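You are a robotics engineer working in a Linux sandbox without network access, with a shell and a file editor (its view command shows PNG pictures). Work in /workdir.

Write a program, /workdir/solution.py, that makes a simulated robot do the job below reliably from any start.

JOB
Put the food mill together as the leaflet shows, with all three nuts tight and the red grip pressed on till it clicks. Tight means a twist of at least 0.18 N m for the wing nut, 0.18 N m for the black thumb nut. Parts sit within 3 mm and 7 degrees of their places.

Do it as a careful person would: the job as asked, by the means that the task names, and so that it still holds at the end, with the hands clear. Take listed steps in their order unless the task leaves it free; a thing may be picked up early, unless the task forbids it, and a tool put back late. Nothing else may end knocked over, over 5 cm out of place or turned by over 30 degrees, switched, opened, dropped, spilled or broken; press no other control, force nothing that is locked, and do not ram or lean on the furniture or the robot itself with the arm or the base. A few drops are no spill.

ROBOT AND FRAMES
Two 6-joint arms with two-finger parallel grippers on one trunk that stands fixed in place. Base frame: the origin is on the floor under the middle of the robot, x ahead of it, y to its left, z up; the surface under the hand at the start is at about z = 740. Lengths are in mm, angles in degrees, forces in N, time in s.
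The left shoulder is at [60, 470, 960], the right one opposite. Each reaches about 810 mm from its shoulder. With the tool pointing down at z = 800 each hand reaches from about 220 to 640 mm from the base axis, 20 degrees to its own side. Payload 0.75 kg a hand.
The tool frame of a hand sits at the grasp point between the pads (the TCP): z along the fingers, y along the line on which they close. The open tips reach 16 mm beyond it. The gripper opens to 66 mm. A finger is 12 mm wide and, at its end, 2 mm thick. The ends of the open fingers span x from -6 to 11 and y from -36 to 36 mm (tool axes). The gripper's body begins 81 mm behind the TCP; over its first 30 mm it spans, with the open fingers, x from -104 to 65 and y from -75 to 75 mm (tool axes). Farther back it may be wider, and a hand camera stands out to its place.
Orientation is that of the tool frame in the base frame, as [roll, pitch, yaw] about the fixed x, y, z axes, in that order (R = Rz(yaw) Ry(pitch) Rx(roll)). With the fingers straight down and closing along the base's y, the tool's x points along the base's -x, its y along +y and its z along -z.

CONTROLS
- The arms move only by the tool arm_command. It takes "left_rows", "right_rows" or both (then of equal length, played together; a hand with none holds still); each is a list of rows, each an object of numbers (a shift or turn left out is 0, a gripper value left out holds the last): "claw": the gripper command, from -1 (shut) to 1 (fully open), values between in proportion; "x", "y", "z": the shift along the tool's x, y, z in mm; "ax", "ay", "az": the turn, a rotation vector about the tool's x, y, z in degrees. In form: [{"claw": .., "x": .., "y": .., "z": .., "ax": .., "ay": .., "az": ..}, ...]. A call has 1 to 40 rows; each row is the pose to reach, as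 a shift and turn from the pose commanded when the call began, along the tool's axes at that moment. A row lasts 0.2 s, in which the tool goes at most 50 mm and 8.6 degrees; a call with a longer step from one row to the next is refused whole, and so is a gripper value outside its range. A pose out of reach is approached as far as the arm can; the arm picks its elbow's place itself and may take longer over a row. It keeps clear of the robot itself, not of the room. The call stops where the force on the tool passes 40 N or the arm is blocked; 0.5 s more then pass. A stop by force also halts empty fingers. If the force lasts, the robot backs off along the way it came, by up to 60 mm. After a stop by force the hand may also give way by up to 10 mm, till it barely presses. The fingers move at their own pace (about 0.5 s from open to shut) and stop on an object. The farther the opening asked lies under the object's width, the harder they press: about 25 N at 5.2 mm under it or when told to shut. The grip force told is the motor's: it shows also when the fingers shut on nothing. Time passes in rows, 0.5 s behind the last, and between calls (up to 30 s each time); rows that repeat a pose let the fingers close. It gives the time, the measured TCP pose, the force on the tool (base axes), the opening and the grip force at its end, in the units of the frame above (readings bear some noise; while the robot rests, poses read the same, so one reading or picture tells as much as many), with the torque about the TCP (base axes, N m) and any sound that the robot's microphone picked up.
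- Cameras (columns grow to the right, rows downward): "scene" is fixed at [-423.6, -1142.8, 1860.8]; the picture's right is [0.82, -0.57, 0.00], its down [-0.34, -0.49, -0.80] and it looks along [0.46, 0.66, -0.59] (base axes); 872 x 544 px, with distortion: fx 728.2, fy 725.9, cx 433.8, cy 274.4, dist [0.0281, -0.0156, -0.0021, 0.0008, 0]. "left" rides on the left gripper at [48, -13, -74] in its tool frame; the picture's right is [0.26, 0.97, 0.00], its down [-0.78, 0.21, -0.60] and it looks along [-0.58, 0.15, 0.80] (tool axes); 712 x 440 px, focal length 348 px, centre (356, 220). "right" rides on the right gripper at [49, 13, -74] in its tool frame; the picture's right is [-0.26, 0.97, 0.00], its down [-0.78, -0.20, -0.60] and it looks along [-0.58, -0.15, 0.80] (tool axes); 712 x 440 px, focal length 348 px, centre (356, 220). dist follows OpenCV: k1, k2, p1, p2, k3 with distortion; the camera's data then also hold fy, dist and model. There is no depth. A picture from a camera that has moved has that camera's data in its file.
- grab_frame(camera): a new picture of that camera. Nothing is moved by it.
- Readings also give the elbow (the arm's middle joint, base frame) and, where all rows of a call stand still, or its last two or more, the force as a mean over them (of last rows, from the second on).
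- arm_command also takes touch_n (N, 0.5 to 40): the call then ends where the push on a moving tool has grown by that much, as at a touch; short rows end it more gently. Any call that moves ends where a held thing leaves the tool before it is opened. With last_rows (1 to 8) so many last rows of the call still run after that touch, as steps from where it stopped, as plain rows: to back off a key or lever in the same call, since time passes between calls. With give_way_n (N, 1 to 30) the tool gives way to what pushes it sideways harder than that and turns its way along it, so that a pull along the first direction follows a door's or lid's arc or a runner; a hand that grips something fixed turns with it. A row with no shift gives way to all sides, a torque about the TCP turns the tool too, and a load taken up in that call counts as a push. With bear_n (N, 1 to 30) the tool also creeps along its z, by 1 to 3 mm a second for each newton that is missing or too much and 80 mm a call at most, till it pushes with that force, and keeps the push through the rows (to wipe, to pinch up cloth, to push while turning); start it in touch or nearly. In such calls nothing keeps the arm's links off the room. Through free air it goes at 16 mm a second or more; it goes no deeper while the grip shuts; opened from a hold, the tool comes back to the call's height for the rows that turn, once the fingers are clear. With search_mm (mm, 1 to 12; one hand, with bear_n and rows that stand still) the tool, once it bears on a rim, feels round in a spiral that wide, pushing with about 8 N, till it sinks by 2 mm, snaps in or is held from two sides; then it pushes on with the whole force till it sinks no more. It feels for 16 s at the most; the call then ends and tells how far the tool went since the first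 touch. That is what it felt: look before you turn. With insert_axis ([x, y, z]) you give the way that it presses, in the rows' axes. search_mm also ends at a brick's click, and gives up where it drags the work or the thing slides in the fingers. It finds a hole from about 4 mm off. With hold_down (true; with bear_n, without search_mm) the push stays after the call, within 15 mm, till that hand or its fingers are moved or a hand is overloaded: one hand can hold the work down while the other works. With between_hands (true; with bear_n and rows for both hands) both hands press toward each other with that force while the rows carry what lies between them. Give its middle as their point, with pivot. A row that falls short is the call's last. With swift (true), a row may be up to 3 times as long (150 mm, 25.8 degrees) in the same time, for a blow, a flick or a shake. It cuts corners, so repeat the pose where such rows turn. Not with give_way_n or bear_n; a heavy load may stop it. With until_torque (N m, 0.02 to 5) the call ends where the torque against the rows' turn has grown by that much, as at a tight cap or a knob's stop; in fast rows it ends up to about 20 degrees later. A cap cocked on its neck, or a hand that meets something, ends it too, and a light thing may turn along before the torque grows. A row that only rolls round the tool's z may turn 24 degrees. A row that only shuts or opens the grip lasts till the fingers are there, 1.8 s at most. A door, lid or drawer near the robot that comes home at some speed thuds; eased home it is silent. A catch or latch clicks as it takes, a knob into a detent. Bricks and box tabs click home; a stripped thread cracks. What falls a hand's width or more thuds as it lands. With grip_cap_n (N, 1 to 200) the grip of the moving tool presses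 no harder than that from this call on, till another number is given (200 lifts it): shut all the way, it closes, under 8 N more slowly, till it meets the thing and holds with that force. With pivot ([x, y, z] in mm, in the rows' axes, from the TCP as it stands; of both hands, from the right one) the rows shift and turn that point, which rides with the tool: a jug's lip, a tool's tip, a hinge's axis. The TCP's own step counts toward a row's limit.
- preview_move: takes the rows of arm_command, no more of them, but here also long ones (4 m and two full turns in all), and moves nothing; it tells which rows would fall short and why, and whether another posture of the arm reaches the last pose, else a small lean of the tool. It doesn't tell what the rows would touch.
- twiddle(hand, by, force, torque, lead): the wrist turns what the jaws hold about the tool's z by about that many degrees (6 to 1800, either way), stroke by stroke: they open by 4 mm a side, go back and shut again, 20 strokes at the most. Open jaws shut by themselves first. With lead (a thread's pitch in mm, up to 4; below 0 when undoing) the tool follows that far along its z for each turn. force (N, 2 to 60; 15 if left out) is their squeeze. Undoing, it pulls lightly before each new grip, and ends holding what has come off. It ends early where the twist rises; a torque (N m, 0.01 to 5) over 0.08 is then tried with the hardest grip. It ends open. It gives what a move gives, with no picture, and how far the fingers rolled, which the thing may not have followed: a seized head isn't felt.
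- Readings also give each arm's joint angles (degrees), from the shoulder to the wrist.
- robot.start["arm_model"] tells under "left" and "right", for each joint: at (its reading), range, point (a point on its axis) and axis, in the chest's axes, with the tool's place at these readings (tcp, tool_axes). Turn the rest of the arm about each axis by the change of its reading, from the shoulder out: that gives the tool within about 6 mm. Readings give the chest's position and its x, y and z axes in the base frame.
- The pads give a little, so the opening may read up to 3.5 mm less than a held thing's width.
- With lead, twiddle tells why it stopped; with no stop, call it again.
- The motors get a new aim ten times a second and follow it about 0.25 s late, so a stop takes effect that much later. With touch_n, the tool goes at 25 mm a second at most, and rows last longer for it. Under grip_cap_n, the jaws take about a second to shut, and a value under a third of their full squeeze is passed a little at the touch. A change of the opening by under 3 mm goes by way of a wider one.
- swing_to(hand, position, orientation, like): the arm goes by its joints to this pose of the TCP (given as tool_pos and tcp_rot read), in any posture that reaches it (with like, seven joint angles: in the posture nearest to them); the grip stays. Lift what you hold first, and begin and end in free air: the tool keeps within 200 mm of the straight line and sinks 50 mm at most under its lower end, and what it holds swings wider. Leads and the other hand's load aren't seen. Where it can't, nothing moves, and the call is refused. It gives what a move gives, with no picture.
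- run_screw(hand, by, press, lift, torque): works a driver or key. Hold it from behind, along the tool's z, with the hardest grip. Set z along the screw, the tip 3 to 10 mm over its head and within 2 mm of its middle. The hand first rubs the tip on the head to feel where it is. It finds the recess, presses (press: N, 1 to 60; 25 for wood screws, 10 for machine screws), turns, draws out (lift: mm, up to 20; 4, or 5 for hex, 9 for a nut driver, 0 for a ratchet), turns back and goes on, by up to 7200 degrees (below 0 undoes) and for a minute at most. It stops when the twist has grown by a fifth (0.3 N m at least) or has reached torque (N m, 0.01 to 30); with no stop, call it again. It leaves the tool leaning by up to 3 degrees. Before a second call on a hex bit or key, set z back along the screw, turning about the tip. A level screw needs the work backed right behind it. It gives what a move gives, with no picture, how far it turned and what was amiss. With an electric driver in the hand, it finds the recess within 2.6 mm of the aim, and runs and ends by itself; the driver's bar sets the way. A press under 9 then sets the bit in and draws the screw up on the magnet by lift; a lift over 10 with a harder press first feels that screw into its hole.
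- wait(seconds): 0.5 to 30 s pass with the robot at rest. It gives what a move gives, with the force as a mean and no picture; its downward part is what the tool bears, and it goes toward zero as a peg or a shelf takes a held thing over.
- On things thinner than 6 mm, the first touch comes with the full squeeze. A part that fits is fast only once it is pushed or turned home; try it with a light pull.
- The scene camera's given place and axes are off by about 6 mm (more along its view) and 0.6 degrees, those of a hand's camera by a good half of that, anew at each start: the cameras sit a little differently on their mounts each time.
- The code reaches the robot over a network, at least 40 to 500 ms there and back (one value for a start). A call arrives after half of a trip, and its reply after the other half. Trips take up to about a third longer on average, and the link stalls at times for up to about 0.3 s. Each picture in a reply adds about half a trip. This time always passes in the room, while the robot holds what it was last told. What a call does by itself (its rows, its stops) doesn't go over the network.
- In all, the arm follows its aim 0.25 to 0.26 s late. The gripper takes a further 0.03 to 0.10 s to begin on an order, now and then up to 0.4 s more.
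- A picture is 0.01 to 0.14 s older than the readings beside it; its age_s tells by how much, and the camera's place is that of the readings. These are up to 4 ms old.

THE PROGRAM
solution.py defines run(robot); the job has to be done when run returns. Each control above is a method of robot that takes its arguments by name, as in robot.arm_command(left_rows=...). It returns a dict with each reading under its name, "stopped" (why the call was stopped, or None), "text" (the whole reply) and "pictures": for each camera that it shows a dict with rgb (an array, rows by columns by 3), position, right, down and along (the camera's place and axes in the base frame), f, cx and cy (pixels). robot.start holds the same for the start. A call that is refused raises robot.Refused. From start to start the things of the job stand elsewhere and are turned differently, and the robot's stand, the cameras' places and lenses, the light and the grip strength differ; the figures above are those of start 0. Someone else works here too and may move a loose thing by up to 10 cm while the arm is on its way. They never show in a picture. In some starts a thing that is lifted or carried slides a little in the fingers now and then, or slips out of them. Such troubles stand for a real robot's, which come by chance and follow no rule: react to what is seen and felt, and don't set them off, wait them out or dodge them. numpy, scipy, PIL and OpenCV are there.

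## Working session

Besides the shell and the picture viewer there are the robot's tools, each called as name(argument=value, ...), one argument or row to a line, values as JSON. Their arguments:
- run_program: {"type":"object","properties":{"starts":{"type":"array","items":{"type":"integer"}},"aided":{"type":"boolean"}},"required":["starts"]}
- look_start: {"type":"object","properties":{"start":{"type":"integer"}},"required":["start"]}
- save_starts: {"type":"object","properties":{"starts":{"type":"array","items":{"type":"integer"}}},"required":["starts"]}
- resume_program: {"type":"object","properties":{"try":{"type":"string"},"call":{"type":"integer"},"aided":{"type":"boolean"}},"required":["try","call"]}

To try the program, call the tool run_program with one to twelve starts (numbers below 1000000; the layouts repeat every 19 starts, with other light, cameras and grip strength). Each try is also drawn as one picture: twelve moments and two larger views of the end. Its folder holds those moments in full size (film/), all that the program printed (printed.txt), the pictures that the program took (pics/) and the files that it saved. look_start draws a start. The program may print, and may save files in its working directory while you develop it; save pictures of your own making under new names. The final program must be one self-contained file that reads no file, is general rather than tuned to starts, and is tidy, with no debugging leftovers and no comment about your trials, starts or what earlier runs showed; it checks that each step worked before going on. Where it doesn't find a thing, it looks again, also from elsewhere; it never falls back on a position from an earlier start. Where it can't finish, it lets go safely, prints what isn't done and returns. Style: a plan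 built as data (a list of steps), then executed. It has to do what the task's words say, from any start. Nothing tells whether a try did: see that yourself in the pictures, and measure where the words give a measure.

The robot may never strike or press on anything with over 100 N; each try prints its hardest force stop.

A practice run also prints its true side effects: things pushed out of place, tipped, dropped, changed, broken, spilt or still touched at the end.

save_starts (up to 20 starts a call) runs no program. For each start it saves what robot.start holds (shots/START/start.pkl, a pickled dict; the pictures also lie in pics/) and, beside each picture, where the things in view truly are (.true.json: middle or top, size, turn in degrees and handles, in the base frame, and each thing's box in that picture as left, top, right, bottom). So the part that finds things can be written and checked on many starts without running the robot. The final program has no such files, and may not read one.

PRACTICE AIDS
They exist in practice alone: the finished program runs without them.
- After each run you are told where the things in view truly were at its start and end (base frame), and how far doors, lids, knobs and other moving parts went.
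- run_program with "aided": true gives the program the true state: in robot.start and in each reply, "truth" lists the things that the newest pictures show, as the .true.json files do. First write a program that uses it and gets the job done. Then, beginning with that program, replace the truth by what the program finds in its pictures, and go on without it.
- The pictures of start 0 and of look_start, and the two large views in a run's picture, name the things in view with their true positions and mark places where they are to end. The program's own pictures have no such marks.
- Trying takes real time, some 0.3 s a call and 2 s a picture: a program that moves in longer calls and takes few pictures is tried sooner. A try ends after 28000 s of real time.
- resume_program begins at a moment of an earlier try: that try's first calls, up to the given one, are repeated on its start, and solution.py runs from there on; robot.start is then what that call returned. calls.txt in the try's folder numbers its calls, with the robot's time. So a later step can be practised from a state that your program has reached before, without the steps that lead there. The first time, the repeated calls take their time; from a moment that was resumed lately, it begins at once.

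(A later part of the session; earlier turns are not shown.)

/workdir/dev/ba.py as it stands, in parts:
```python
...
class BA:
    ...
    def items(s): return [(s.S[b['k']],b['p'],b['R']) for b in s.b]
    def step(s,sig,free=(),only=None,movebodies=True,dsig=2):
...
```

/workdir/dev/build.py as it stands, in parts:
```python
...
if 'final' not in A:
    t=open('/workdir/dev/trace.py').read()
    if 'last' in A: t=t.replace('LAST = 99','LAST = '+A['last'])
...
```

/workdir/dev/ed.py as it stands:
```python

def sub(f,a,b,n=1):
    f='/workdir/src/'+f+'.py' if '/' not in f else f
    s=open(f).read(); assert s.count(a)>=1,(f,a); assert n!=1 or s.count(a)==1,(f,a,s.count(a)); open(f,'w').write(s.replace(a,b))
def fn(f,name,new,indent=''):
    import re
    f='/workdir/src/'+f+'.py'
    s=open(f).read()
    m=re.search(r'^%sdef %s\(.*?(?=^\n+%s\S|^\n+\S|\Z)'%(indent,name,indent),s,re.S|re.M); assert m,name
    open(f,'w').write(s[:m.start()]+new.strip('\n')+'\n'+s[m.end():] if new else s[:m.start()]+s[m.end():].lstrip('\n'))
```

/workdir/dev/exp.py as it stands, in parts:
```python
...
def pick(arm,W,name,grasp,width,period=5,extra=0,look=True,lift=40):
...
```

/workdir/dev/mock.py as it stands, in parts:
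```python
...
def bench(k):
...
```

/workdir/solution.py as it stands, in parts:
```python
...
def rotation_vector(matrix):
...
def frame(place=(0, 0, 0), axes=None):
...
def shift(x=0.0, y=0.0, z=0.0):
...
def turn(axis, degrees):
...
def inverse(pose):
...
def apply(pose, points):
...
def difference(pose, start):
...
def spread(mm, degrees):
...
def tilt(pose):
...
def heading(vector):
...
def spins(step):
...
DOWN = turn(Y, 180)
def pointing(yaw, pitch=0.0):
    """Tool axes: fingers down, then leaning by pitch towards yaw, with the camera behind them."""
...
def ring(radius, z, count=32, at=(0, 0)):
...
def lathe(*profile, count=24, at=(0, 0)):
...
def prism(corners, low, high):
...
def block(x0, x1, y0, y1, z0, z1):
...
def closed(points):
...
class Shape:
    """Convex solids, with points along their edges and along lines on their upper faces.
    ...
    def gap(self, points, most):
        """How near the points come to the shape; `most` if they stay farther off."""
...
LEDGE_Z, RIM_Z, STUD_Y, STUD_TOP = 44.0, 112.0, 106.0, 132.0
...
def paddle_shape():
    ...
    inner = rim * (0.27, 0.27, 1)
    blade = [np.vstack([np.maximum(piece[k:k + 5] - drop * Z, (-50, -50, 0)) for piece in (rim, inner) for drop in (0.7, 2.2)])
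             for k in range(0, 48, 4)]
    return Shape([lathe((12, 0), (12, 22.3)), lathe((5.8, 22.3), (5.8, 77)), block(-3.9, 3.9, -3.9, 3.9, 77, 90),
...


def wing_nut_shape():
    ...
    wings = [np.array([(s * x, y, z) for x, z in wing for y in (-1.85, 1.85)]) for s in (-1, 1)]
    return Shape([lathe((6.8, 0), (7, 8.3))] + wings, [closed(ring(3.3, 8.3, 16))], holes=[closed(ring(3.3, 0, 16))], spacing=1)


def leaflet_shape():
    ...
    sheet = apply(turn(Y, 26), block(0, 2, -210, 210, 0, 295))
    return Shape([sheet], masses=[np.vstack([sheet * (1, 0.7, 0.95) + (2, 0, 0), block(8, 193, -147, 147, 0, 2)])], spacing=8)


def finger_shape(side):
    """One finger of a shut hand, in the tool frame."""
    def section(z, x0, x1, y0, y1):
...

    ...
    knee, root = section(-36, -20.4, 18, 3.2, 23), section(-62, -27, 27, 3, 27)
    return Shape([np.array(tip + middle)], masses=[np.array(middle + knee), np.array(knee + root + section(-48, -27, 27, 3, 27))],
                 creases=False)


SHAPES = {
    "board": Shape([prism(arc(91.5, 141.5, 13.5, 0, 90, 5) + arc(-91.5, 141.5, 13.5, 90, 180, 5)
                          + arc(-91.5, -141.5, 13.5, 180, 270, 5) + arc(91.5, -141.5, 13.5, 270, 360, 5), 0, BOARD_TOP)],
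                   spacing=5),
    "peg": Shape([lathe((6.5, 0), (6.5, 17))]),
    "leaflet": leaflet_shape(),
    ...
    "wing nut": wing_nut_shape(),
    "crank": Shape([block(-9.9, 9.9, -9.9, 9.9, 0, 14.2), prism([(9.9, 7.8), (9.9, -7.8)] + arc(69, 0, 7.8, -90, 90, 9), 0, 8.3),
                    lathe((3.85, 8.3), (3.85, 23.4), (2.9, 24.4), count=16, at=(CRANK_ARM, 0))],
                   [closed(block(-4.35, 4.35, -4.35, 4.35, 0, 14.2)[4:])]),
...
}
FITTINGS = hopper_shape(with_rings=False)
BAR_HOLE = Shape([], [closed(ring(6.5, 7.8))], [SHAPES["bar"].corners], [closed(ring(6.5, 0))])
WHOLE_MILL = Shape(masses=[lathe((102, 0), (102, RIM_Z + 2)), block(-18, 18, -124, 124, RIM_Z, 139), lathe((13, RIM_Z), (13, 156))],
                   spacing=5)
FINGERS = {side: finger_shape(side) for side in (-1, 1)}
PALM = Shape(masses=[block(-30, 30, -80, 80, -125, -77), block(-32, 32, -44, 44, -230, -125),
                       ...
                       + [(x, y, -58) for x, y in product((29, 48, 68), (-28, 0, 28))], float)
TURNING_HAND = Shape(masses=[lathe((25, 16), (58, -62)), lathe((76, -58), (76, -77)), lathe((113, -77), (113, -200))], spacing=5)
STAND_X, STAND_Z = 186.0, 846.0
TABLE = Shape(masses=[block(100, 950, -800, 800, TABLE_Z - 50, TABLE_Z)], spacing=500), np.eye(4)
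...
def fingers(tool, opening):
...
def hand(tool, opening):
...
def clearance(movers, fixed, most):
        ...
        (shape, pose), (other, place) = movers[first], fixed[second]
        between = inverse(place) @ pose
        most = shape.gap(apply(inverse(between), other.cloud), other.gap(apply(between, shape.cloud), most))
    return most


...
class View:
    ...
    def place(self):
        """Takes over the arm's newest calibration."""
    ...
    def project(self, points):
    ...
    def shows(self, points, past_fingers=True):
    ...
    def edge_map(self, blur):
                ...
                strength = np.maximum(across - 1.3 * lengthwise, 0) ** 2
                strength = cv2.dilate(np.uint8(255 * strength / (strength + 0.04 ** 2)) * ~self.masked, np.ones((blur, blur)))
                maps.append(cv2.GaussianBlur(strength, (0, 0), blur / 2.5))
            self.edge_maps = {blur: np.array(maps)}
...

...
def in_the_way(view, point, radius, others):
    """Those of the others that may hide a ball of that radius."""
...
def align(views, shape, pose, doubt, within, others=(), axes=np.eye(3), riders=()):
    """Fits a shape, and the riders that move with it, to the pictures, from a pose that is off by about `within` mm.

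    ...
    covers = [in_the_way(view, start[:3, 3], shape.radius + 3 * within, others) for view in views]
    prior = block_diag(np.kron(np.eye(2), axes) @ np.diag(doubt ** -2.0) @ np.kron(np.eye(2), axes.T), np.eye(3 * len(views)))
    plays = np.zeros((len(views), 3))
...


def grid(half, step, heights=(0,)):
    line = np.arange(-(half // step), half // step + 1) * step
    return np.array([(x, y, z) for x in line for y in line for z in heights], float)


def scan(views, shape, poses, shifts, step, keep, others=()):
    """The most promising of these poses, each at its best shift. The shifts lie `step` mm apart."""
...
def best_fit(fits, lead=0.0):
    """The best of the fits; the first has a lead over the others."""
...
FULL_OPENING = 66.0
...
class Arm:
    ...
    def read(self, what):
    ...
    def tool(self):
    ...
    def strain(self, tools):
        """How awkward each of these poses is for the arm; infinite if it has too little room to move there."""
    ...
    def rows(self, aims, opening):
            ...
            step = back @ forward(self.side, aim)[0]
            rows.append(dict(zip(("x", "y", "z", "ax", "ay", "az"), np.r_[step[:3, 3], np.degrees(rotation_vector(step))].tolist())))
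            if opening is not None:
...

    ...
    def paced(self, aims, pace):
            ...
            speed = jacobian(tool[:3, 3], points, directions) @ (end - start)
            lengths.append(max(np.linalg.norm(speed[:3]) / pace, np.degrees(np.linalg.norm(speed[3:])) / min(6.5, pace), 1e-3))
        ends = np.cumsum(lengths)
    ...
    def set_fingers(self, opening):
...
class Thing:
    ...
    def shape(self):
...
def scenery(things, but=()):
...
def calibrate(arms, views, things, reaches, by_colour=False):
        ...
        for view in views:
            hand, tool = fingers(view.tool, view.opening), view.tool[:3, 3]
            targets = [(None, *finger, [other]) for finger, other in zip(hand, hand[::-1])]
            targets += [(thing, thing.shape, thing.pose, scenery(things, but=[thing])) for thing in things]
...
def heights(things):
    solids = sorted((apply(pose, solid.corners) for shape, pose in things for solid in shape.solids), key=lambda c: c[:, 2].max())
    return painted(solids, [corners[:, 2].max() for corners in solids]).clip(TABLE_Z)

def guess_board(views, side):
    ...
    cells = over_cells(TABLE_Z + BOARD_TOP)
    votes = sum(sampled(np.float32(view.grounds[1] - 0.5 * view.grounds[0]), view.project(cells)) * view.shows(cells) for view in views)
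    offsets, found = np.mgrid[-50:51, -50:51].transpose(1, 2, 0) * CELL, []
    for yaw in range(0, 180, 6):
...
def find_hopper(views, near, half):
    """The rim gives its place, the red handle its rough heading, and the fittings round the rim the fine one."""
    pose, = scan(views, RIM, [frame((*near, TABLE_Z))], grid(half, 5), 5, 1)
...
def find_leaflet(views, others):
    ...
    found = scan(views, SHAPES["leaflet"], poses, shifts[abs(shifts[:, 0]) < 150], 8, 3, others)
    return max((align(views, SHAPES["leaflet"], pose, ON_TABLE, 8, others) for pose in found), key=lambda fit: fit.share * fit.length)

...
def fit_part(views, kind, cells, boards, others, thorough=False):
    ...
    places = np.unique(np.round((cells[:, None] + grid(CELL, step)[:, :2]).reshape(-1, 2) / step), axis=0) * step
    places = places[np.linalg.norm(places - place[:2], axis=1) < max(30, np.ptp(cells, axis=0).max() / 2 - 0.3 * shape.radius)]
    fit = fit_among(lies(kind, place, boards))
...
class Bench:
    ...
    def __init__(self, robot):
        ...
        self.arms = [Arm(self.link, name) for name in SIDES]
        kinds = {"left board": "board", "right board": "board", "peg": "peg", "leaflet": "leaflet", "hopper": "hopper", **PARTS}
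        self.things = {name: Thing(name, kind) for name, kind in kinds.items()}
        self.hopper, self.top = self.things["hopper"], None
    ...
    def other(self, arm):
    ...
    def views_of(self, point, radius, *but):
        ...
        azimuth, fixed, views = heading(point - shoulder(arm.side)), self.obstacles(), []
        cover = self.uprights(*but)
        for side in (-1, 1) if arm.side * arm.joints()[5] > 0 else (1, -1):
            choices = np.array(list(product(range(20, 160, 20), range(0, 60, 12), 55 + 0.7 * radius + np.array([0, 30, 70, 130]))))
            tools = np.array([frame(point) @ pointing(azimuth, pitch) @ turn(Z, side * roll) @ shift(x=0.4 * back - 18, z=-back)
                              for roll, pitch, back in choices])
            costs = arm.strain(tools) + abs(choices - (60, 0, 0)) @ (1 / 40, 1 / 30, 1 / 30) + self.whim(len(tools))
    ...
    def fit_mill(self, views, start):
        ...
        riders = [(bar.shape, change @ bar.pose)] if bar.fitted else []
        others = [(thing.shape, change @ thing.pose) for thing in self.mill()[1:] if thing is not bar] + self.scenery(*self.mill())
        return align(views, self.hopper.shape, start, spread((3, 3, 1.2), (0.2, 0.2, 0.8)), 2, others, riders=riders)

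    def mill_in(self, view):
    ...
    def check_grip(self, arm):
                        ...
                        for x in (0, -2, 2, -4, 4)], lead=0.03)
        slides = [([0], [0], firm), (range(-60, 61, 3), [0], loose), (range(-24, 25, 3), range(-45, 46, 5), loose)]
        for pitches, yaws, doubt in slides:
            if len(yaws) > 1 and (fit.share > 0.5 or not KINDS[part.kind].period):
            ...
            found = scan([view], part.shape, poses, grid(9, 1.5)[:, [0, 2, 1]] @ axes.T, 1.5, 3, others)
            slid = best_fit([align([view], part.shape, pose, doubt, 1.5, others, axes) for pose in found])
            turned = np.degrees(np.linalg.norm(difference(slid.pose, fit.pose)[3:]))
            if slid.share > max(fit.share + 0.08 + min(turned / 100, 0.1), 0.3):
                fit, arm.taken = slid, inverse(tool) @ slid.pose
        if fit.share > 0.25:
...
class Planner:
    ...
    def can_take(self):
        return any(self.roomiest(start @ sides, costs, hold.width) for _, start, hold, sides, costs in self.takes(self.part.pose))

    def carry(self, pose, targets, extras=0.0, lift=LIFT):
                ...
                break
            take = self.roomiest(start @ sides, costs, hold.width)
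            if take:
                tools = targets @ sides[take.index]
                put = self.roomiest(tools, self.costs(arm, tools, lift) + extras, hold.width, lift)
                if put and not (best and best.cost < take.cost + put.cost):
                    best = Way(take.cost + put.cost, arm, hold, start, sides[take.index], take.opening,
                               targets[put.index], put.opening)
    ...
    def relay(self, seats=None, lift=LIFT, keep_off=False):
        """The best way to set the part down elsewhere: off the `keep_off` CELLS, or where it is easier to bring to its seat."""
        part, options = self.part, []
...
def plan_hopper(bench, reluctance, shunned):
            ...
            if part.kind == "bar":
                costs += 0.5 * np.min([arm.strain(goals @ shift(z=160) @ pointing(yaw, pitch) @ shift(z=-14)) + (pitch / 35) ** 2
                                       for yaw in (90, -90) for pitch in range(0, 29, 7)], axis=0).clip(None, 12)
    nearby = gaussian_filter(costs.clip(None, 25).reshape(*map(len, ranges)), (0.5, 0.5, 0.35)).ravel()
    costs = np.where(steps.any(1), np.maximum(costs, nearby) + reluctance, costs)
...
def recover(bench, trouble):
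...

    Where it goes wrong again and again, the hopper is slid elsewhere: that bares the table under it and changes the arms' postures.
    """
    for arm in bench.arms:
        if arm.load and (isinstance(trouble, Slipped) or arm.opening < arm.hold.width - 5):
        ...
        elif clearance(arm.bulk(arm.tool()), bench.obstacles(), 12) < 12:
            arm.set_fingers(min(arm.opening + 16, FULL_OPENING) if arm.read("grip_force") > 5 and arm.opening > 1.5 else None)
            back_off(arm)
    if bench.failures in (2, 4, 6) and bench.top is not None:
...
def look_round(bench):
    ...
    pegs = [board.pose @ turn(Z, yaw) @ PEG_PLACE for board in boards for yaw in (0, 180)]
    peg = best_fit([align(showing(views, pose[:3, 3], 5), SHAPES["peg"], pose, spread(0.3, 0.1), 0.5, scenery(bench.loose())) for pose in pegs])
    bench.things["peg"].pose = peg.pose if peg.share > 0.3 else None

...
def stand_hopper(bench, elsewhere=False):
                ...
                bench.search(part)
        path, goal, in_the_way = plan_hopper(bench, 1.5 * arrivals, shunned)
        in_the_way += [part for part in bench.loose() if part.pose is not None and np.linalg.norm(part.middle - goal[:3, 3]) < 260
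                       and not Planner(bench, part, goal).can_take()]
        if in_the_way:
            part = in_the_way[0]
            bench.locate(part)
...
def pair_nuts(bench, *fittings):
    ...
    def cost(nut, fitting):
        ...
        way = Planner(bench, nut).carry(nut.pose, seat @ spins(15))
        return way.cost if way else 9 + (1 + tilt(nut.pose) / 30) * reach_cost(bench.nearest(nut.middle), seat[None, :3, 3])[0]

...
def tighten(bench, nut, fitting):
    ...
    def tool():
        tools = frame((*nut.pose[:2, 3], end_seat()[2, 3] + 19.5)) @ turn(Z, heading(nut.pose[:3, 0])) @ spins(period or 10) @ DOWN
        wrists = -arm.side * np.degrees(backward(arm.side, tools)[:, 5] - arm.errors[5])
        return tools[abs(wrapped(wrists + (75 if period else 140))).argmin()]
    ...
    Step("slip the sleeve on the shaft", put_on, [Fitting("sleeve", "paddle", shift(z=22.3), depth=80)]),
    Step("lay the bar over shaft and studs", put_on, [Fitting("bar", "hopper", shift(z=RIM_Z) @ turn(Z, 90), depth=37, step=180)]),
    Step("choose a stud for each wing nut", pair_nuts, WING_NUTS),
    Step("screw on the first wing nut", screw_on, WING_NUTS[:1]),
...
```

View /workdir/runs/043_start183/film.png

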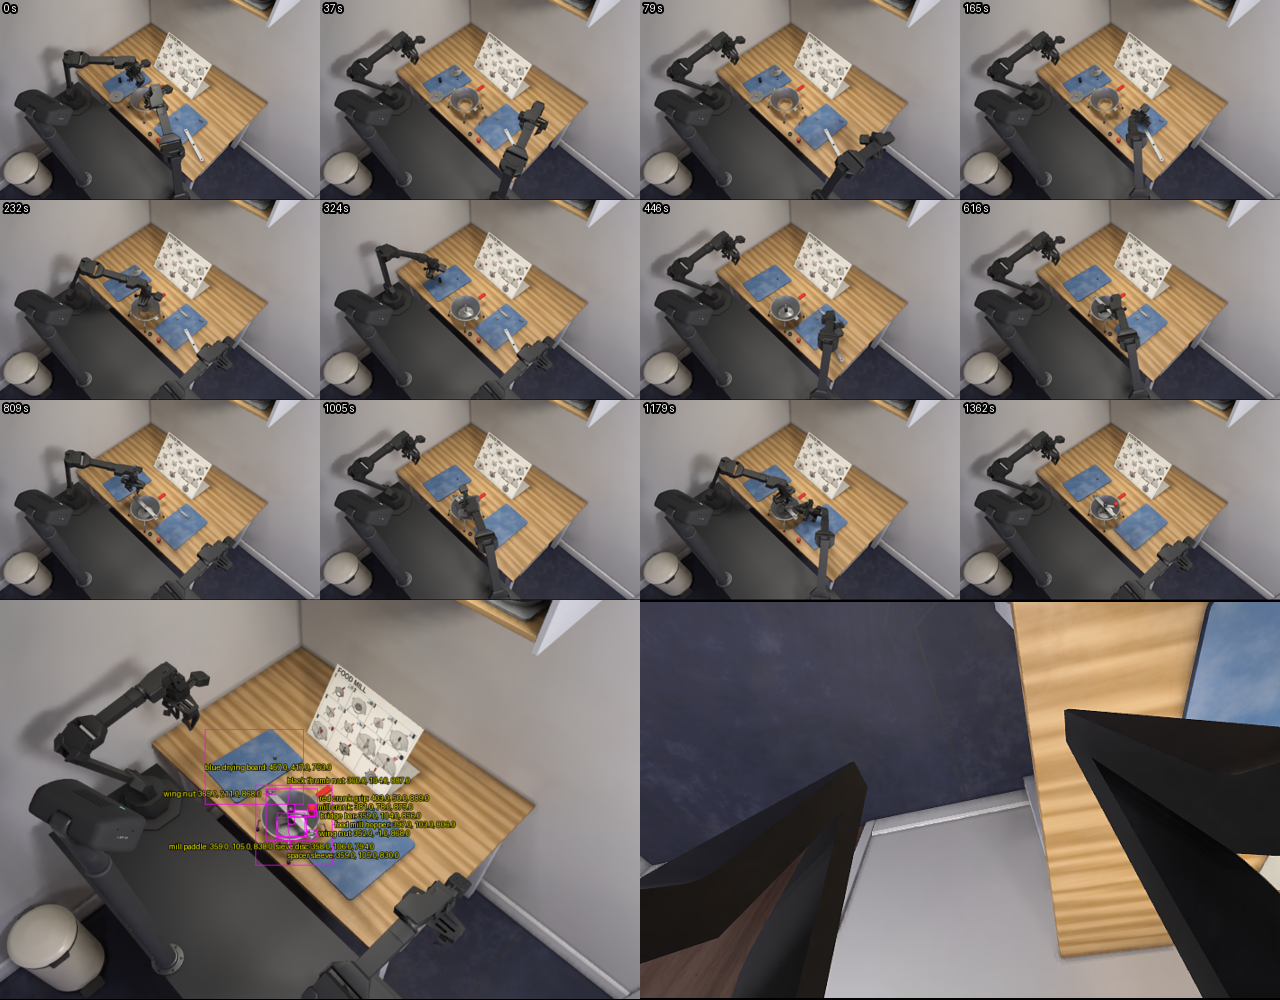

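```bash
cd /workdir/dev; cat > /tmp/tidy.py <<'EOF'
import sys; sys.path.insert(0,'/workdir/dev')
from ed import sub
# b_shapes
sub('b_shapes',"""    blade = [np.vstack([np.maximum(piece[k:k + 5] - drop * Z, (-50, -50, 0)) for piece in (rim, inner) for drop in (0.7, 2.2)])
             for k in range(0, 48, 4)]""","""    blade = [np.vstack([np.maximum(piece[k:k + 5] - drop * Z, (-50, -50, 0))
                        for piece in (rim, inner) for drop in (0.7, 2.2)]) for k in range(0, 48, 4)]""")
sub('b_shapes',"""[closed(ring(3.3, 8.3, 16))], holes=[closed(ring(3.3, 0, 16))], spacing=1)""","""[closed(ring(3.3, 8.3, 16))],
                 holes=[closed(ring(3.3, 0, 16))], spacing=1)""")
sub('b_shapes',"""    return Shape([sheet], masses=[np.vstack([sheet * (1, 0.7, 0.95) + (2, 0, 0), block(8, 193, -147, 147, 0, 2)])], spacing=8)""",
"""    easel = np.vstack([sheet * (1, 0.7, 0.95) + (2, 0, 0), block(8, 193, -147, 147, 0, 2)])
    return Shape([sheet], masses=[easel], spacing=8)""")
sub('b_shapes',"""    return Shape([np.array(tip + middle)], masses=[np.array(middle + knee), np.array(knee + root + section(-48, -27, 27, 3, 27))],
                 creases=False)""","""    masses = [np.array(middle + knee), np.array(knee + root + section(-48, -27, 27, 3, 27))]
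    return Shape([np.array(tip + middle)], masses=masses, creases=False)""")
sub('b_shapes',"""0, 14.2), prism([(9.9, 7.8)""","""0, 14.2),
                    prism([(9.9, 7.8)""")
sub('b_shapes',"""RIM_Z, 139), lathe((13, RIM_Z), (13, 156))],
                   spacing=5)""","""RIM_Z, 139),
                           lathe((13, RIM_Z), (13, 156))], spacing=5)""")
sub('b_shapes',"""lathe((76, -58), (76, -77)), lathe((113, -77), (113, -200))], spacing=5)""","""lathe((76, -58), (76, -77)), lathe((113, -77), (113, -200))],
                     spacing=5)""")
sub('b_shapes',"""        between = inverse(place) @ pose
        most = shape.gap(apply(inverse(between), other.cloud), other.gap(apply(between, shape.cloud), most))""","""        relative = inverse(place) @ pose
        most = shape.gap(apply(inverse(relative), other.cloud), other.gap(apply(relative, shape.cloud), most))""")
sub('b_shapes',"""FINGERS = {side: finger_shape(side) for side in (-1, 1)}""","""FINGERS = {side: finger_shape(side) for side in (-1, 1)}""")
sub('b_shapes',"""FITTINGS = hopper_shape""","""HOPPER_TRIM = hopper_shape""")
sub('e_survey',"FITTINGS","HOPPER_TRIM"); sub('g_bench',"FITTINGS","HOPPER_TRIM")
sub('e_survey',"and the fittings round the rim the fine one","and the trim round the rim the fine one")
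# c_vision
sub('c_vision',"""                strength = cv2.dilate(np.uint8(255 * strength / (strength + 0.04 ** 2)) * ~self.masked, np.ones((blur, blur)))
                maps.append(cv2.GaussianBlur(strength, (0, 0), blur / 2.5))""","""                strength = np.uint8(255 * strength / (strength + 0.04 ** 2)) * ~self.masked
                maps.append(cv2.GaussianBlur(cv2.dilate(strength, np.ones((blur, blur))), (0, 0), blur / 2.5))""")
sub('c_vision',"""    prior = block_diag(np.kron(np.eye(2), axes) @ np.diag(doubt ** -2.0) @ np.kron(np.eye(2), axes.T), np.eye(3 * len(views)))""",
"""    basis = np.kron(np.eye(2), axes)
    prior = block_diag(basis @ np.diag(doubt ** -2.0) @ basis.T, np.eye(3 * len(views)))""")
sub('c_vision',"def grid(half, step, heights=(0,)):","def grid(half, step, levels=(0,)):")
sub('c_vision',"for y in line for z in heights]","for y in line for z in levels]")
# d_arm
sub('d_arm',"""            rows.append(dict(zip(("x", "y", "z", "ax", "ay", "az"), np.r_[step[:3, 3], np.degrees(rotation_vector(step))].tolist())))""",
"""            values = np.r_[step[:3, 3], np.degrees(rotation_vector(step))].tolist()
            rows.append(dict(zip(("x", "y", "z", "ax", "ay", "az"), values)))""")
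sub('d_arm',"""            lengths.append(max(np.linalg.norm(speed[:3]) / pace, np.degrees(np.linalg.norm(speed[3:])) / min(6.5, pace), 1e-3))""",
"""            mm, degrees = np.linalg.norm(speed[:3]), np.degrees(np.linalg.norm(speed[3:]))
            lengths.append(max(mm / pace, degrees / min(6.5, pace), 1e-3))""")
# e_survey
sub('e_survey',"""            hand, tool = fingers(view.tool, view.opening), view.tool[:3, 3]
            targets = [(None, *finger, [other]) for finger, other in zip(hand, hand[::-1])]""","""            jaws, tool = fingers(view.tool, view.opening), view.tool[:3, 3]
            targets = [(None, *finger, [other]) for finger, other in zip(jaws, jaws[::-1])]""")
sub('e_survey',"""    solids = sorted((apply(pose, solid.corners) for shape, pose in things for solid in shape.solids), key=lambda c: c[:, 2].max())
""","""    solids = [apply(pose, solid.corners) for shape, pose in things for solid in shape.solids]
    solids.sort(key=lambda corners: corners[:, 2].max())
""")
sub('e_survey',"""view.project(cells)) * view.shows(cells) for view in views)""","""view.project(cells)) * view.shows(cells)
                for view in views)""")
sub('e_survey',"""    return max((align(views, SHAPES["leaflet"], pose, ON_TABLE, 8, others) for pose in found), key=lambda fit: fit.share * fit.length)""",
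"""    fits = [align(views, SHAPES["leaflet"], pose, ON_TABLE, 8, others) for pose in found]
    return max(fits, key=lambda fit: fit.share * fit.length)""")
# f_parts
sub('f_parts',"""    places = places[np.linalg.norm(places - place[:2], axis=1) < max(30, np.ptp(cells, axis=0).max() / 2 - 0.3 * shape.radius)]""",
"""    farthest = max(30, np.ptp(cells, axis=0).max() / 2 - 0.3 * shape.radius)
    places = places[np.linalg.norm(places - place[:2], axis=1) < farthest]""")
# g_bench
sub('g_bench',""""leaflet": "leaflet", "hopper": "hopper", **PARTS}
        self.things = {name: Thing(name, kind) for name, kind in kinds.items()}""",""""leaflet": "leaflet", "hopper": "hopper"}
        self.things = {name: Thing(name, kind) for name, kind in {**kinds, **PARTS}.items()}""")
sub('g_bench',"""        cover = self.uprights(*but)
        for side""","""        cover, distances = self.uprights(*but), 55 + 0.7 * radius + np.array([0, 30, 70, 130])
        choices = np.array(list(product(range(20, 160, 20), range(0, 60, 12), distances)))
        for side""")
sub('g_bench',"""            choices = np.array(list(product(range(20, 160, 20), range(0, 60, 12), 55 + 0.7 * radius + np.array([0, 30, 70, 130]))))
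""","")
sub('g_bench',"""turn(Z, side * roll) @ shift(x=0.4 * back - 18, z=-back)
                              for roll""","""turn(Z, side * roll)
                              @ shift(x=0.4 * back - 18, z=-back) for roll""")
sub('g_bench',"""        others = [(thing.shape, change @ thing.pose) for thing in self.mill()[1:] if thing is not bar] + self.scenery(*self.mill())
""","""        others = [(thing.shape, change @ thing.pose) for thing in self.mill()[1:] if thing is not bar]
        others += self.scenery(*self.mill())
""")
sub('g_bench',"""        starts = scan(views, HOPPER_TRIM, [near @ turn(Z, yaw) for yaw in np.arange(-20, 20, 0.8)], np.zeros((1, 3)), 1.5, 2, others)
""","""        turned = [near @ turn(Z, yaw) for yaw in np.arange(-20, 20, 0.8)]
        starts = scan(views, HOPPER_TRIM, turned, grid(0, 1), 1.5, 2, others)
""")
sub('g_bench',"""        slides = [([0], [0], firm)""","""        searches = [([0], [0], firm)""")
sub('g_bench',"""doubt in slides:""","""doubt in searches:""")
sub('g_bench',"""            slid = best_fit([align([view], part.shape, pose, doubt, 1.5, others, axes) for pose in found])
            turned = np.degrees(np.linalg.norm(difference(slid.pose, fit.pose)[3:]))
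            if slid.share > max(fit.share + 0.08 + min(turned / 100, 0.1), 0.3):
                fit, arm.taken = slid, inverse(tool) @ slid.pose""","""            moved = best_fit([align([view], part.shape, pose, doubt, 1.5, others, axes) for pose in found])
            turned = np.degrees(np.linalg.norm(difference(moved.pose, fit.pose)[3:]))
            if moved.share > max(fit.share + 0.08 + min(turned / 100, 0.1), 0.3):
                fit, arm.taken = moved, inverse(tool) @ moved.pose""")
# h_plan
sub('h_plan',"""        return any(self.roomiest(start @ sides, costs, hold.width) for _, start, hold, sides, costs in self.takes(self.part.pose))""",
"""        return any(self.roomiest(start @ sides, costs, hold.width)
                   for _, start, hold, sides, costs in self.takes(self.part.pose))""")
sub('h_plan',"""The best way to set the part down elsewhere: off the `keep_off` CELLS, or where it is easier to bring to its seat.""",
"""The best way to set the part down elsewhere: off the `keep_off` CELLS, or where it is easier to fit from.""")
sub('h_plan',"""pointing(yaw, pitch) @ shift(z=-14)) + (pitch / 35) ** 2
                                       for yaw in (90, -90) for pitch in range(0, 29, 7)], axis=0).clip(None, 12)""",
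"""pointing(yaw, pitch) @ shift(z=-14)) + (pitch / 35) ** 2
                           for yaw in (90, -90) for pitch in range(0, 29, 7)]
                costs += 0.5 * np.min(strains, axis=0).clip(None, 12)""")
sub('h_plan',"""                costs += 0.5 * np.min([arm.strain(goals""","""                strains = [arm.strain(goals""")
sub('h_plan',"""            take = self.roomiest(start @ sides, costs, hold.width)
            if take:
                tools = targets @ sides[take.index]""","""            pick = self.roomiest(start @ sides, costs, hold.width)
            if pick:
                tools = targets @ sides[pick.index]""")
sub('h_plan',"""best.cost < take.cost + put.cost):
                    best = Way(take.cost + put.cost, arm, hold, start, sides[take.index], take.opening,""","""best.cost < pick.cost + put.cost):
                    best = Way(pick.cost + put.cost, arm, hold, start, sides[pick.index], pick.opening,""")
# i_job
sub('i_job',"""    Where it goes wrong again and again, the hopper is slid elsewhere: that bares the table under it and changes the arms' postures.
""","""    Where it goes wrong again and again, the hopper is slid elsewhere: that bares the table under it
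    and changes the arms' postures.
""")
sub('i_job',"""            arm.set_fingers(min(arm.opening + 16, FULL_OPENING) if arm.read("grip_force") > 5 and arm.opening > 1.5 else None)
""","""            gripping = arm.read("grip_force") > 5 and arm.opening > 1.5
            arm.set_fingers(min(arm.opening + 16, FULL_OPENING) if gripping else None)
""")
sub('i_job',"""    peg = best_fit([align(showing(views, pose[:3, 3], 5), SHAPES["peg"], pose, spread(0.3, 0.1), 0.5, scenery(bench.loose())) for pose in pegs])""",
"""    peg = best_fit([align(showing(views, pose[:3, 3], 5), SHAPES["peg"], pose, spread(0.3, 0.1), 0.5, scenery(bench.loose()))
                    for pose in pegs])""")
sub('i_job',"""        path, goal, in_the_way = plan_hopper(bench, 1.5 * arrivals, shunned)
        in_the_way += [part for part in bench.loose() if part.pose is not None and np.linalg.norm(part.middle - goal[:3, 3]) < 260
                       and not Planner(bench, part, goal).can_take()]
        if in_the_way:
            part = in_the_way[0]""","""        path, goal, to_move = plan_hopper(bench, 1.5 * arrivals, shunned)
        to_move += [part for part in bench.loose() if part.pose is not None
                    and np.linalg.norm(part.middle - goal[:3, 3]) < 260 and not Planner(bench, part, goal).can_take()]
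        if to_move:
            part = to_move[0]""")
sub('i_job',"""        return way.cost if way else 9 + (1 + tilt(nut.pose) / 30) * reach_cost(bench.nearest(nut.middle), seat[None, :3, 3])[0]""",
"""        stretch = reach_cost(bench.nearest(nut.middle), seat[None, :3, 3])[0]
        return way.cost if way else 9 + (1 + tilt(nut.pose) / 30) * stretch""")
sub('i_job',"""        tools = frame((*nut.pose[:2, 3], end_seat()[2, 3] + 19.5)) @ turn(Z, heading(nut.pose[:3, 0])) @ spins(period or 10) @ DOWN
""","""        over = frame((*nut.pose[:2, 3], end_seat()[2, 3] + 19.5)) @ turn(Z, heading(nut.pose[:3, 0]))
        tools = over @ spins(period or 10) @ DOWN
""")
sub('i_job',"""    Step("lay the bar over shaft and studs", put_on, [Fitting""","""    Step("lay the bar over shaft and studs", put_on,
         [Fitting""")
EOF
python /tmp/tidy.py && cd /workdir && awk 'length>125 {print FILENAME": "FNR": "length}' src/*.py; python /tmp/unused.py | grep -v "spin$\|side$\|radius$"; python dev/build.py final; wc solution.py; grep -n "FITTINGS" dev/*.py | head; diff <(cat data/src_043/*.py) solution.py | grep -c '^[<>]'
```

```text
unused run
unused local scan score
  2390  14757 121213 solution.py
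145
```

```bash
cd /workdir; OMP_NUM_THREADS=1 python -c "
import solution as s
print(len(s.PLAN), len(s.grasps('crank')))"; rm -rf __pycache__; grep -n "truth\|open(\|pickle" solution.py
```

```text
13 310
```

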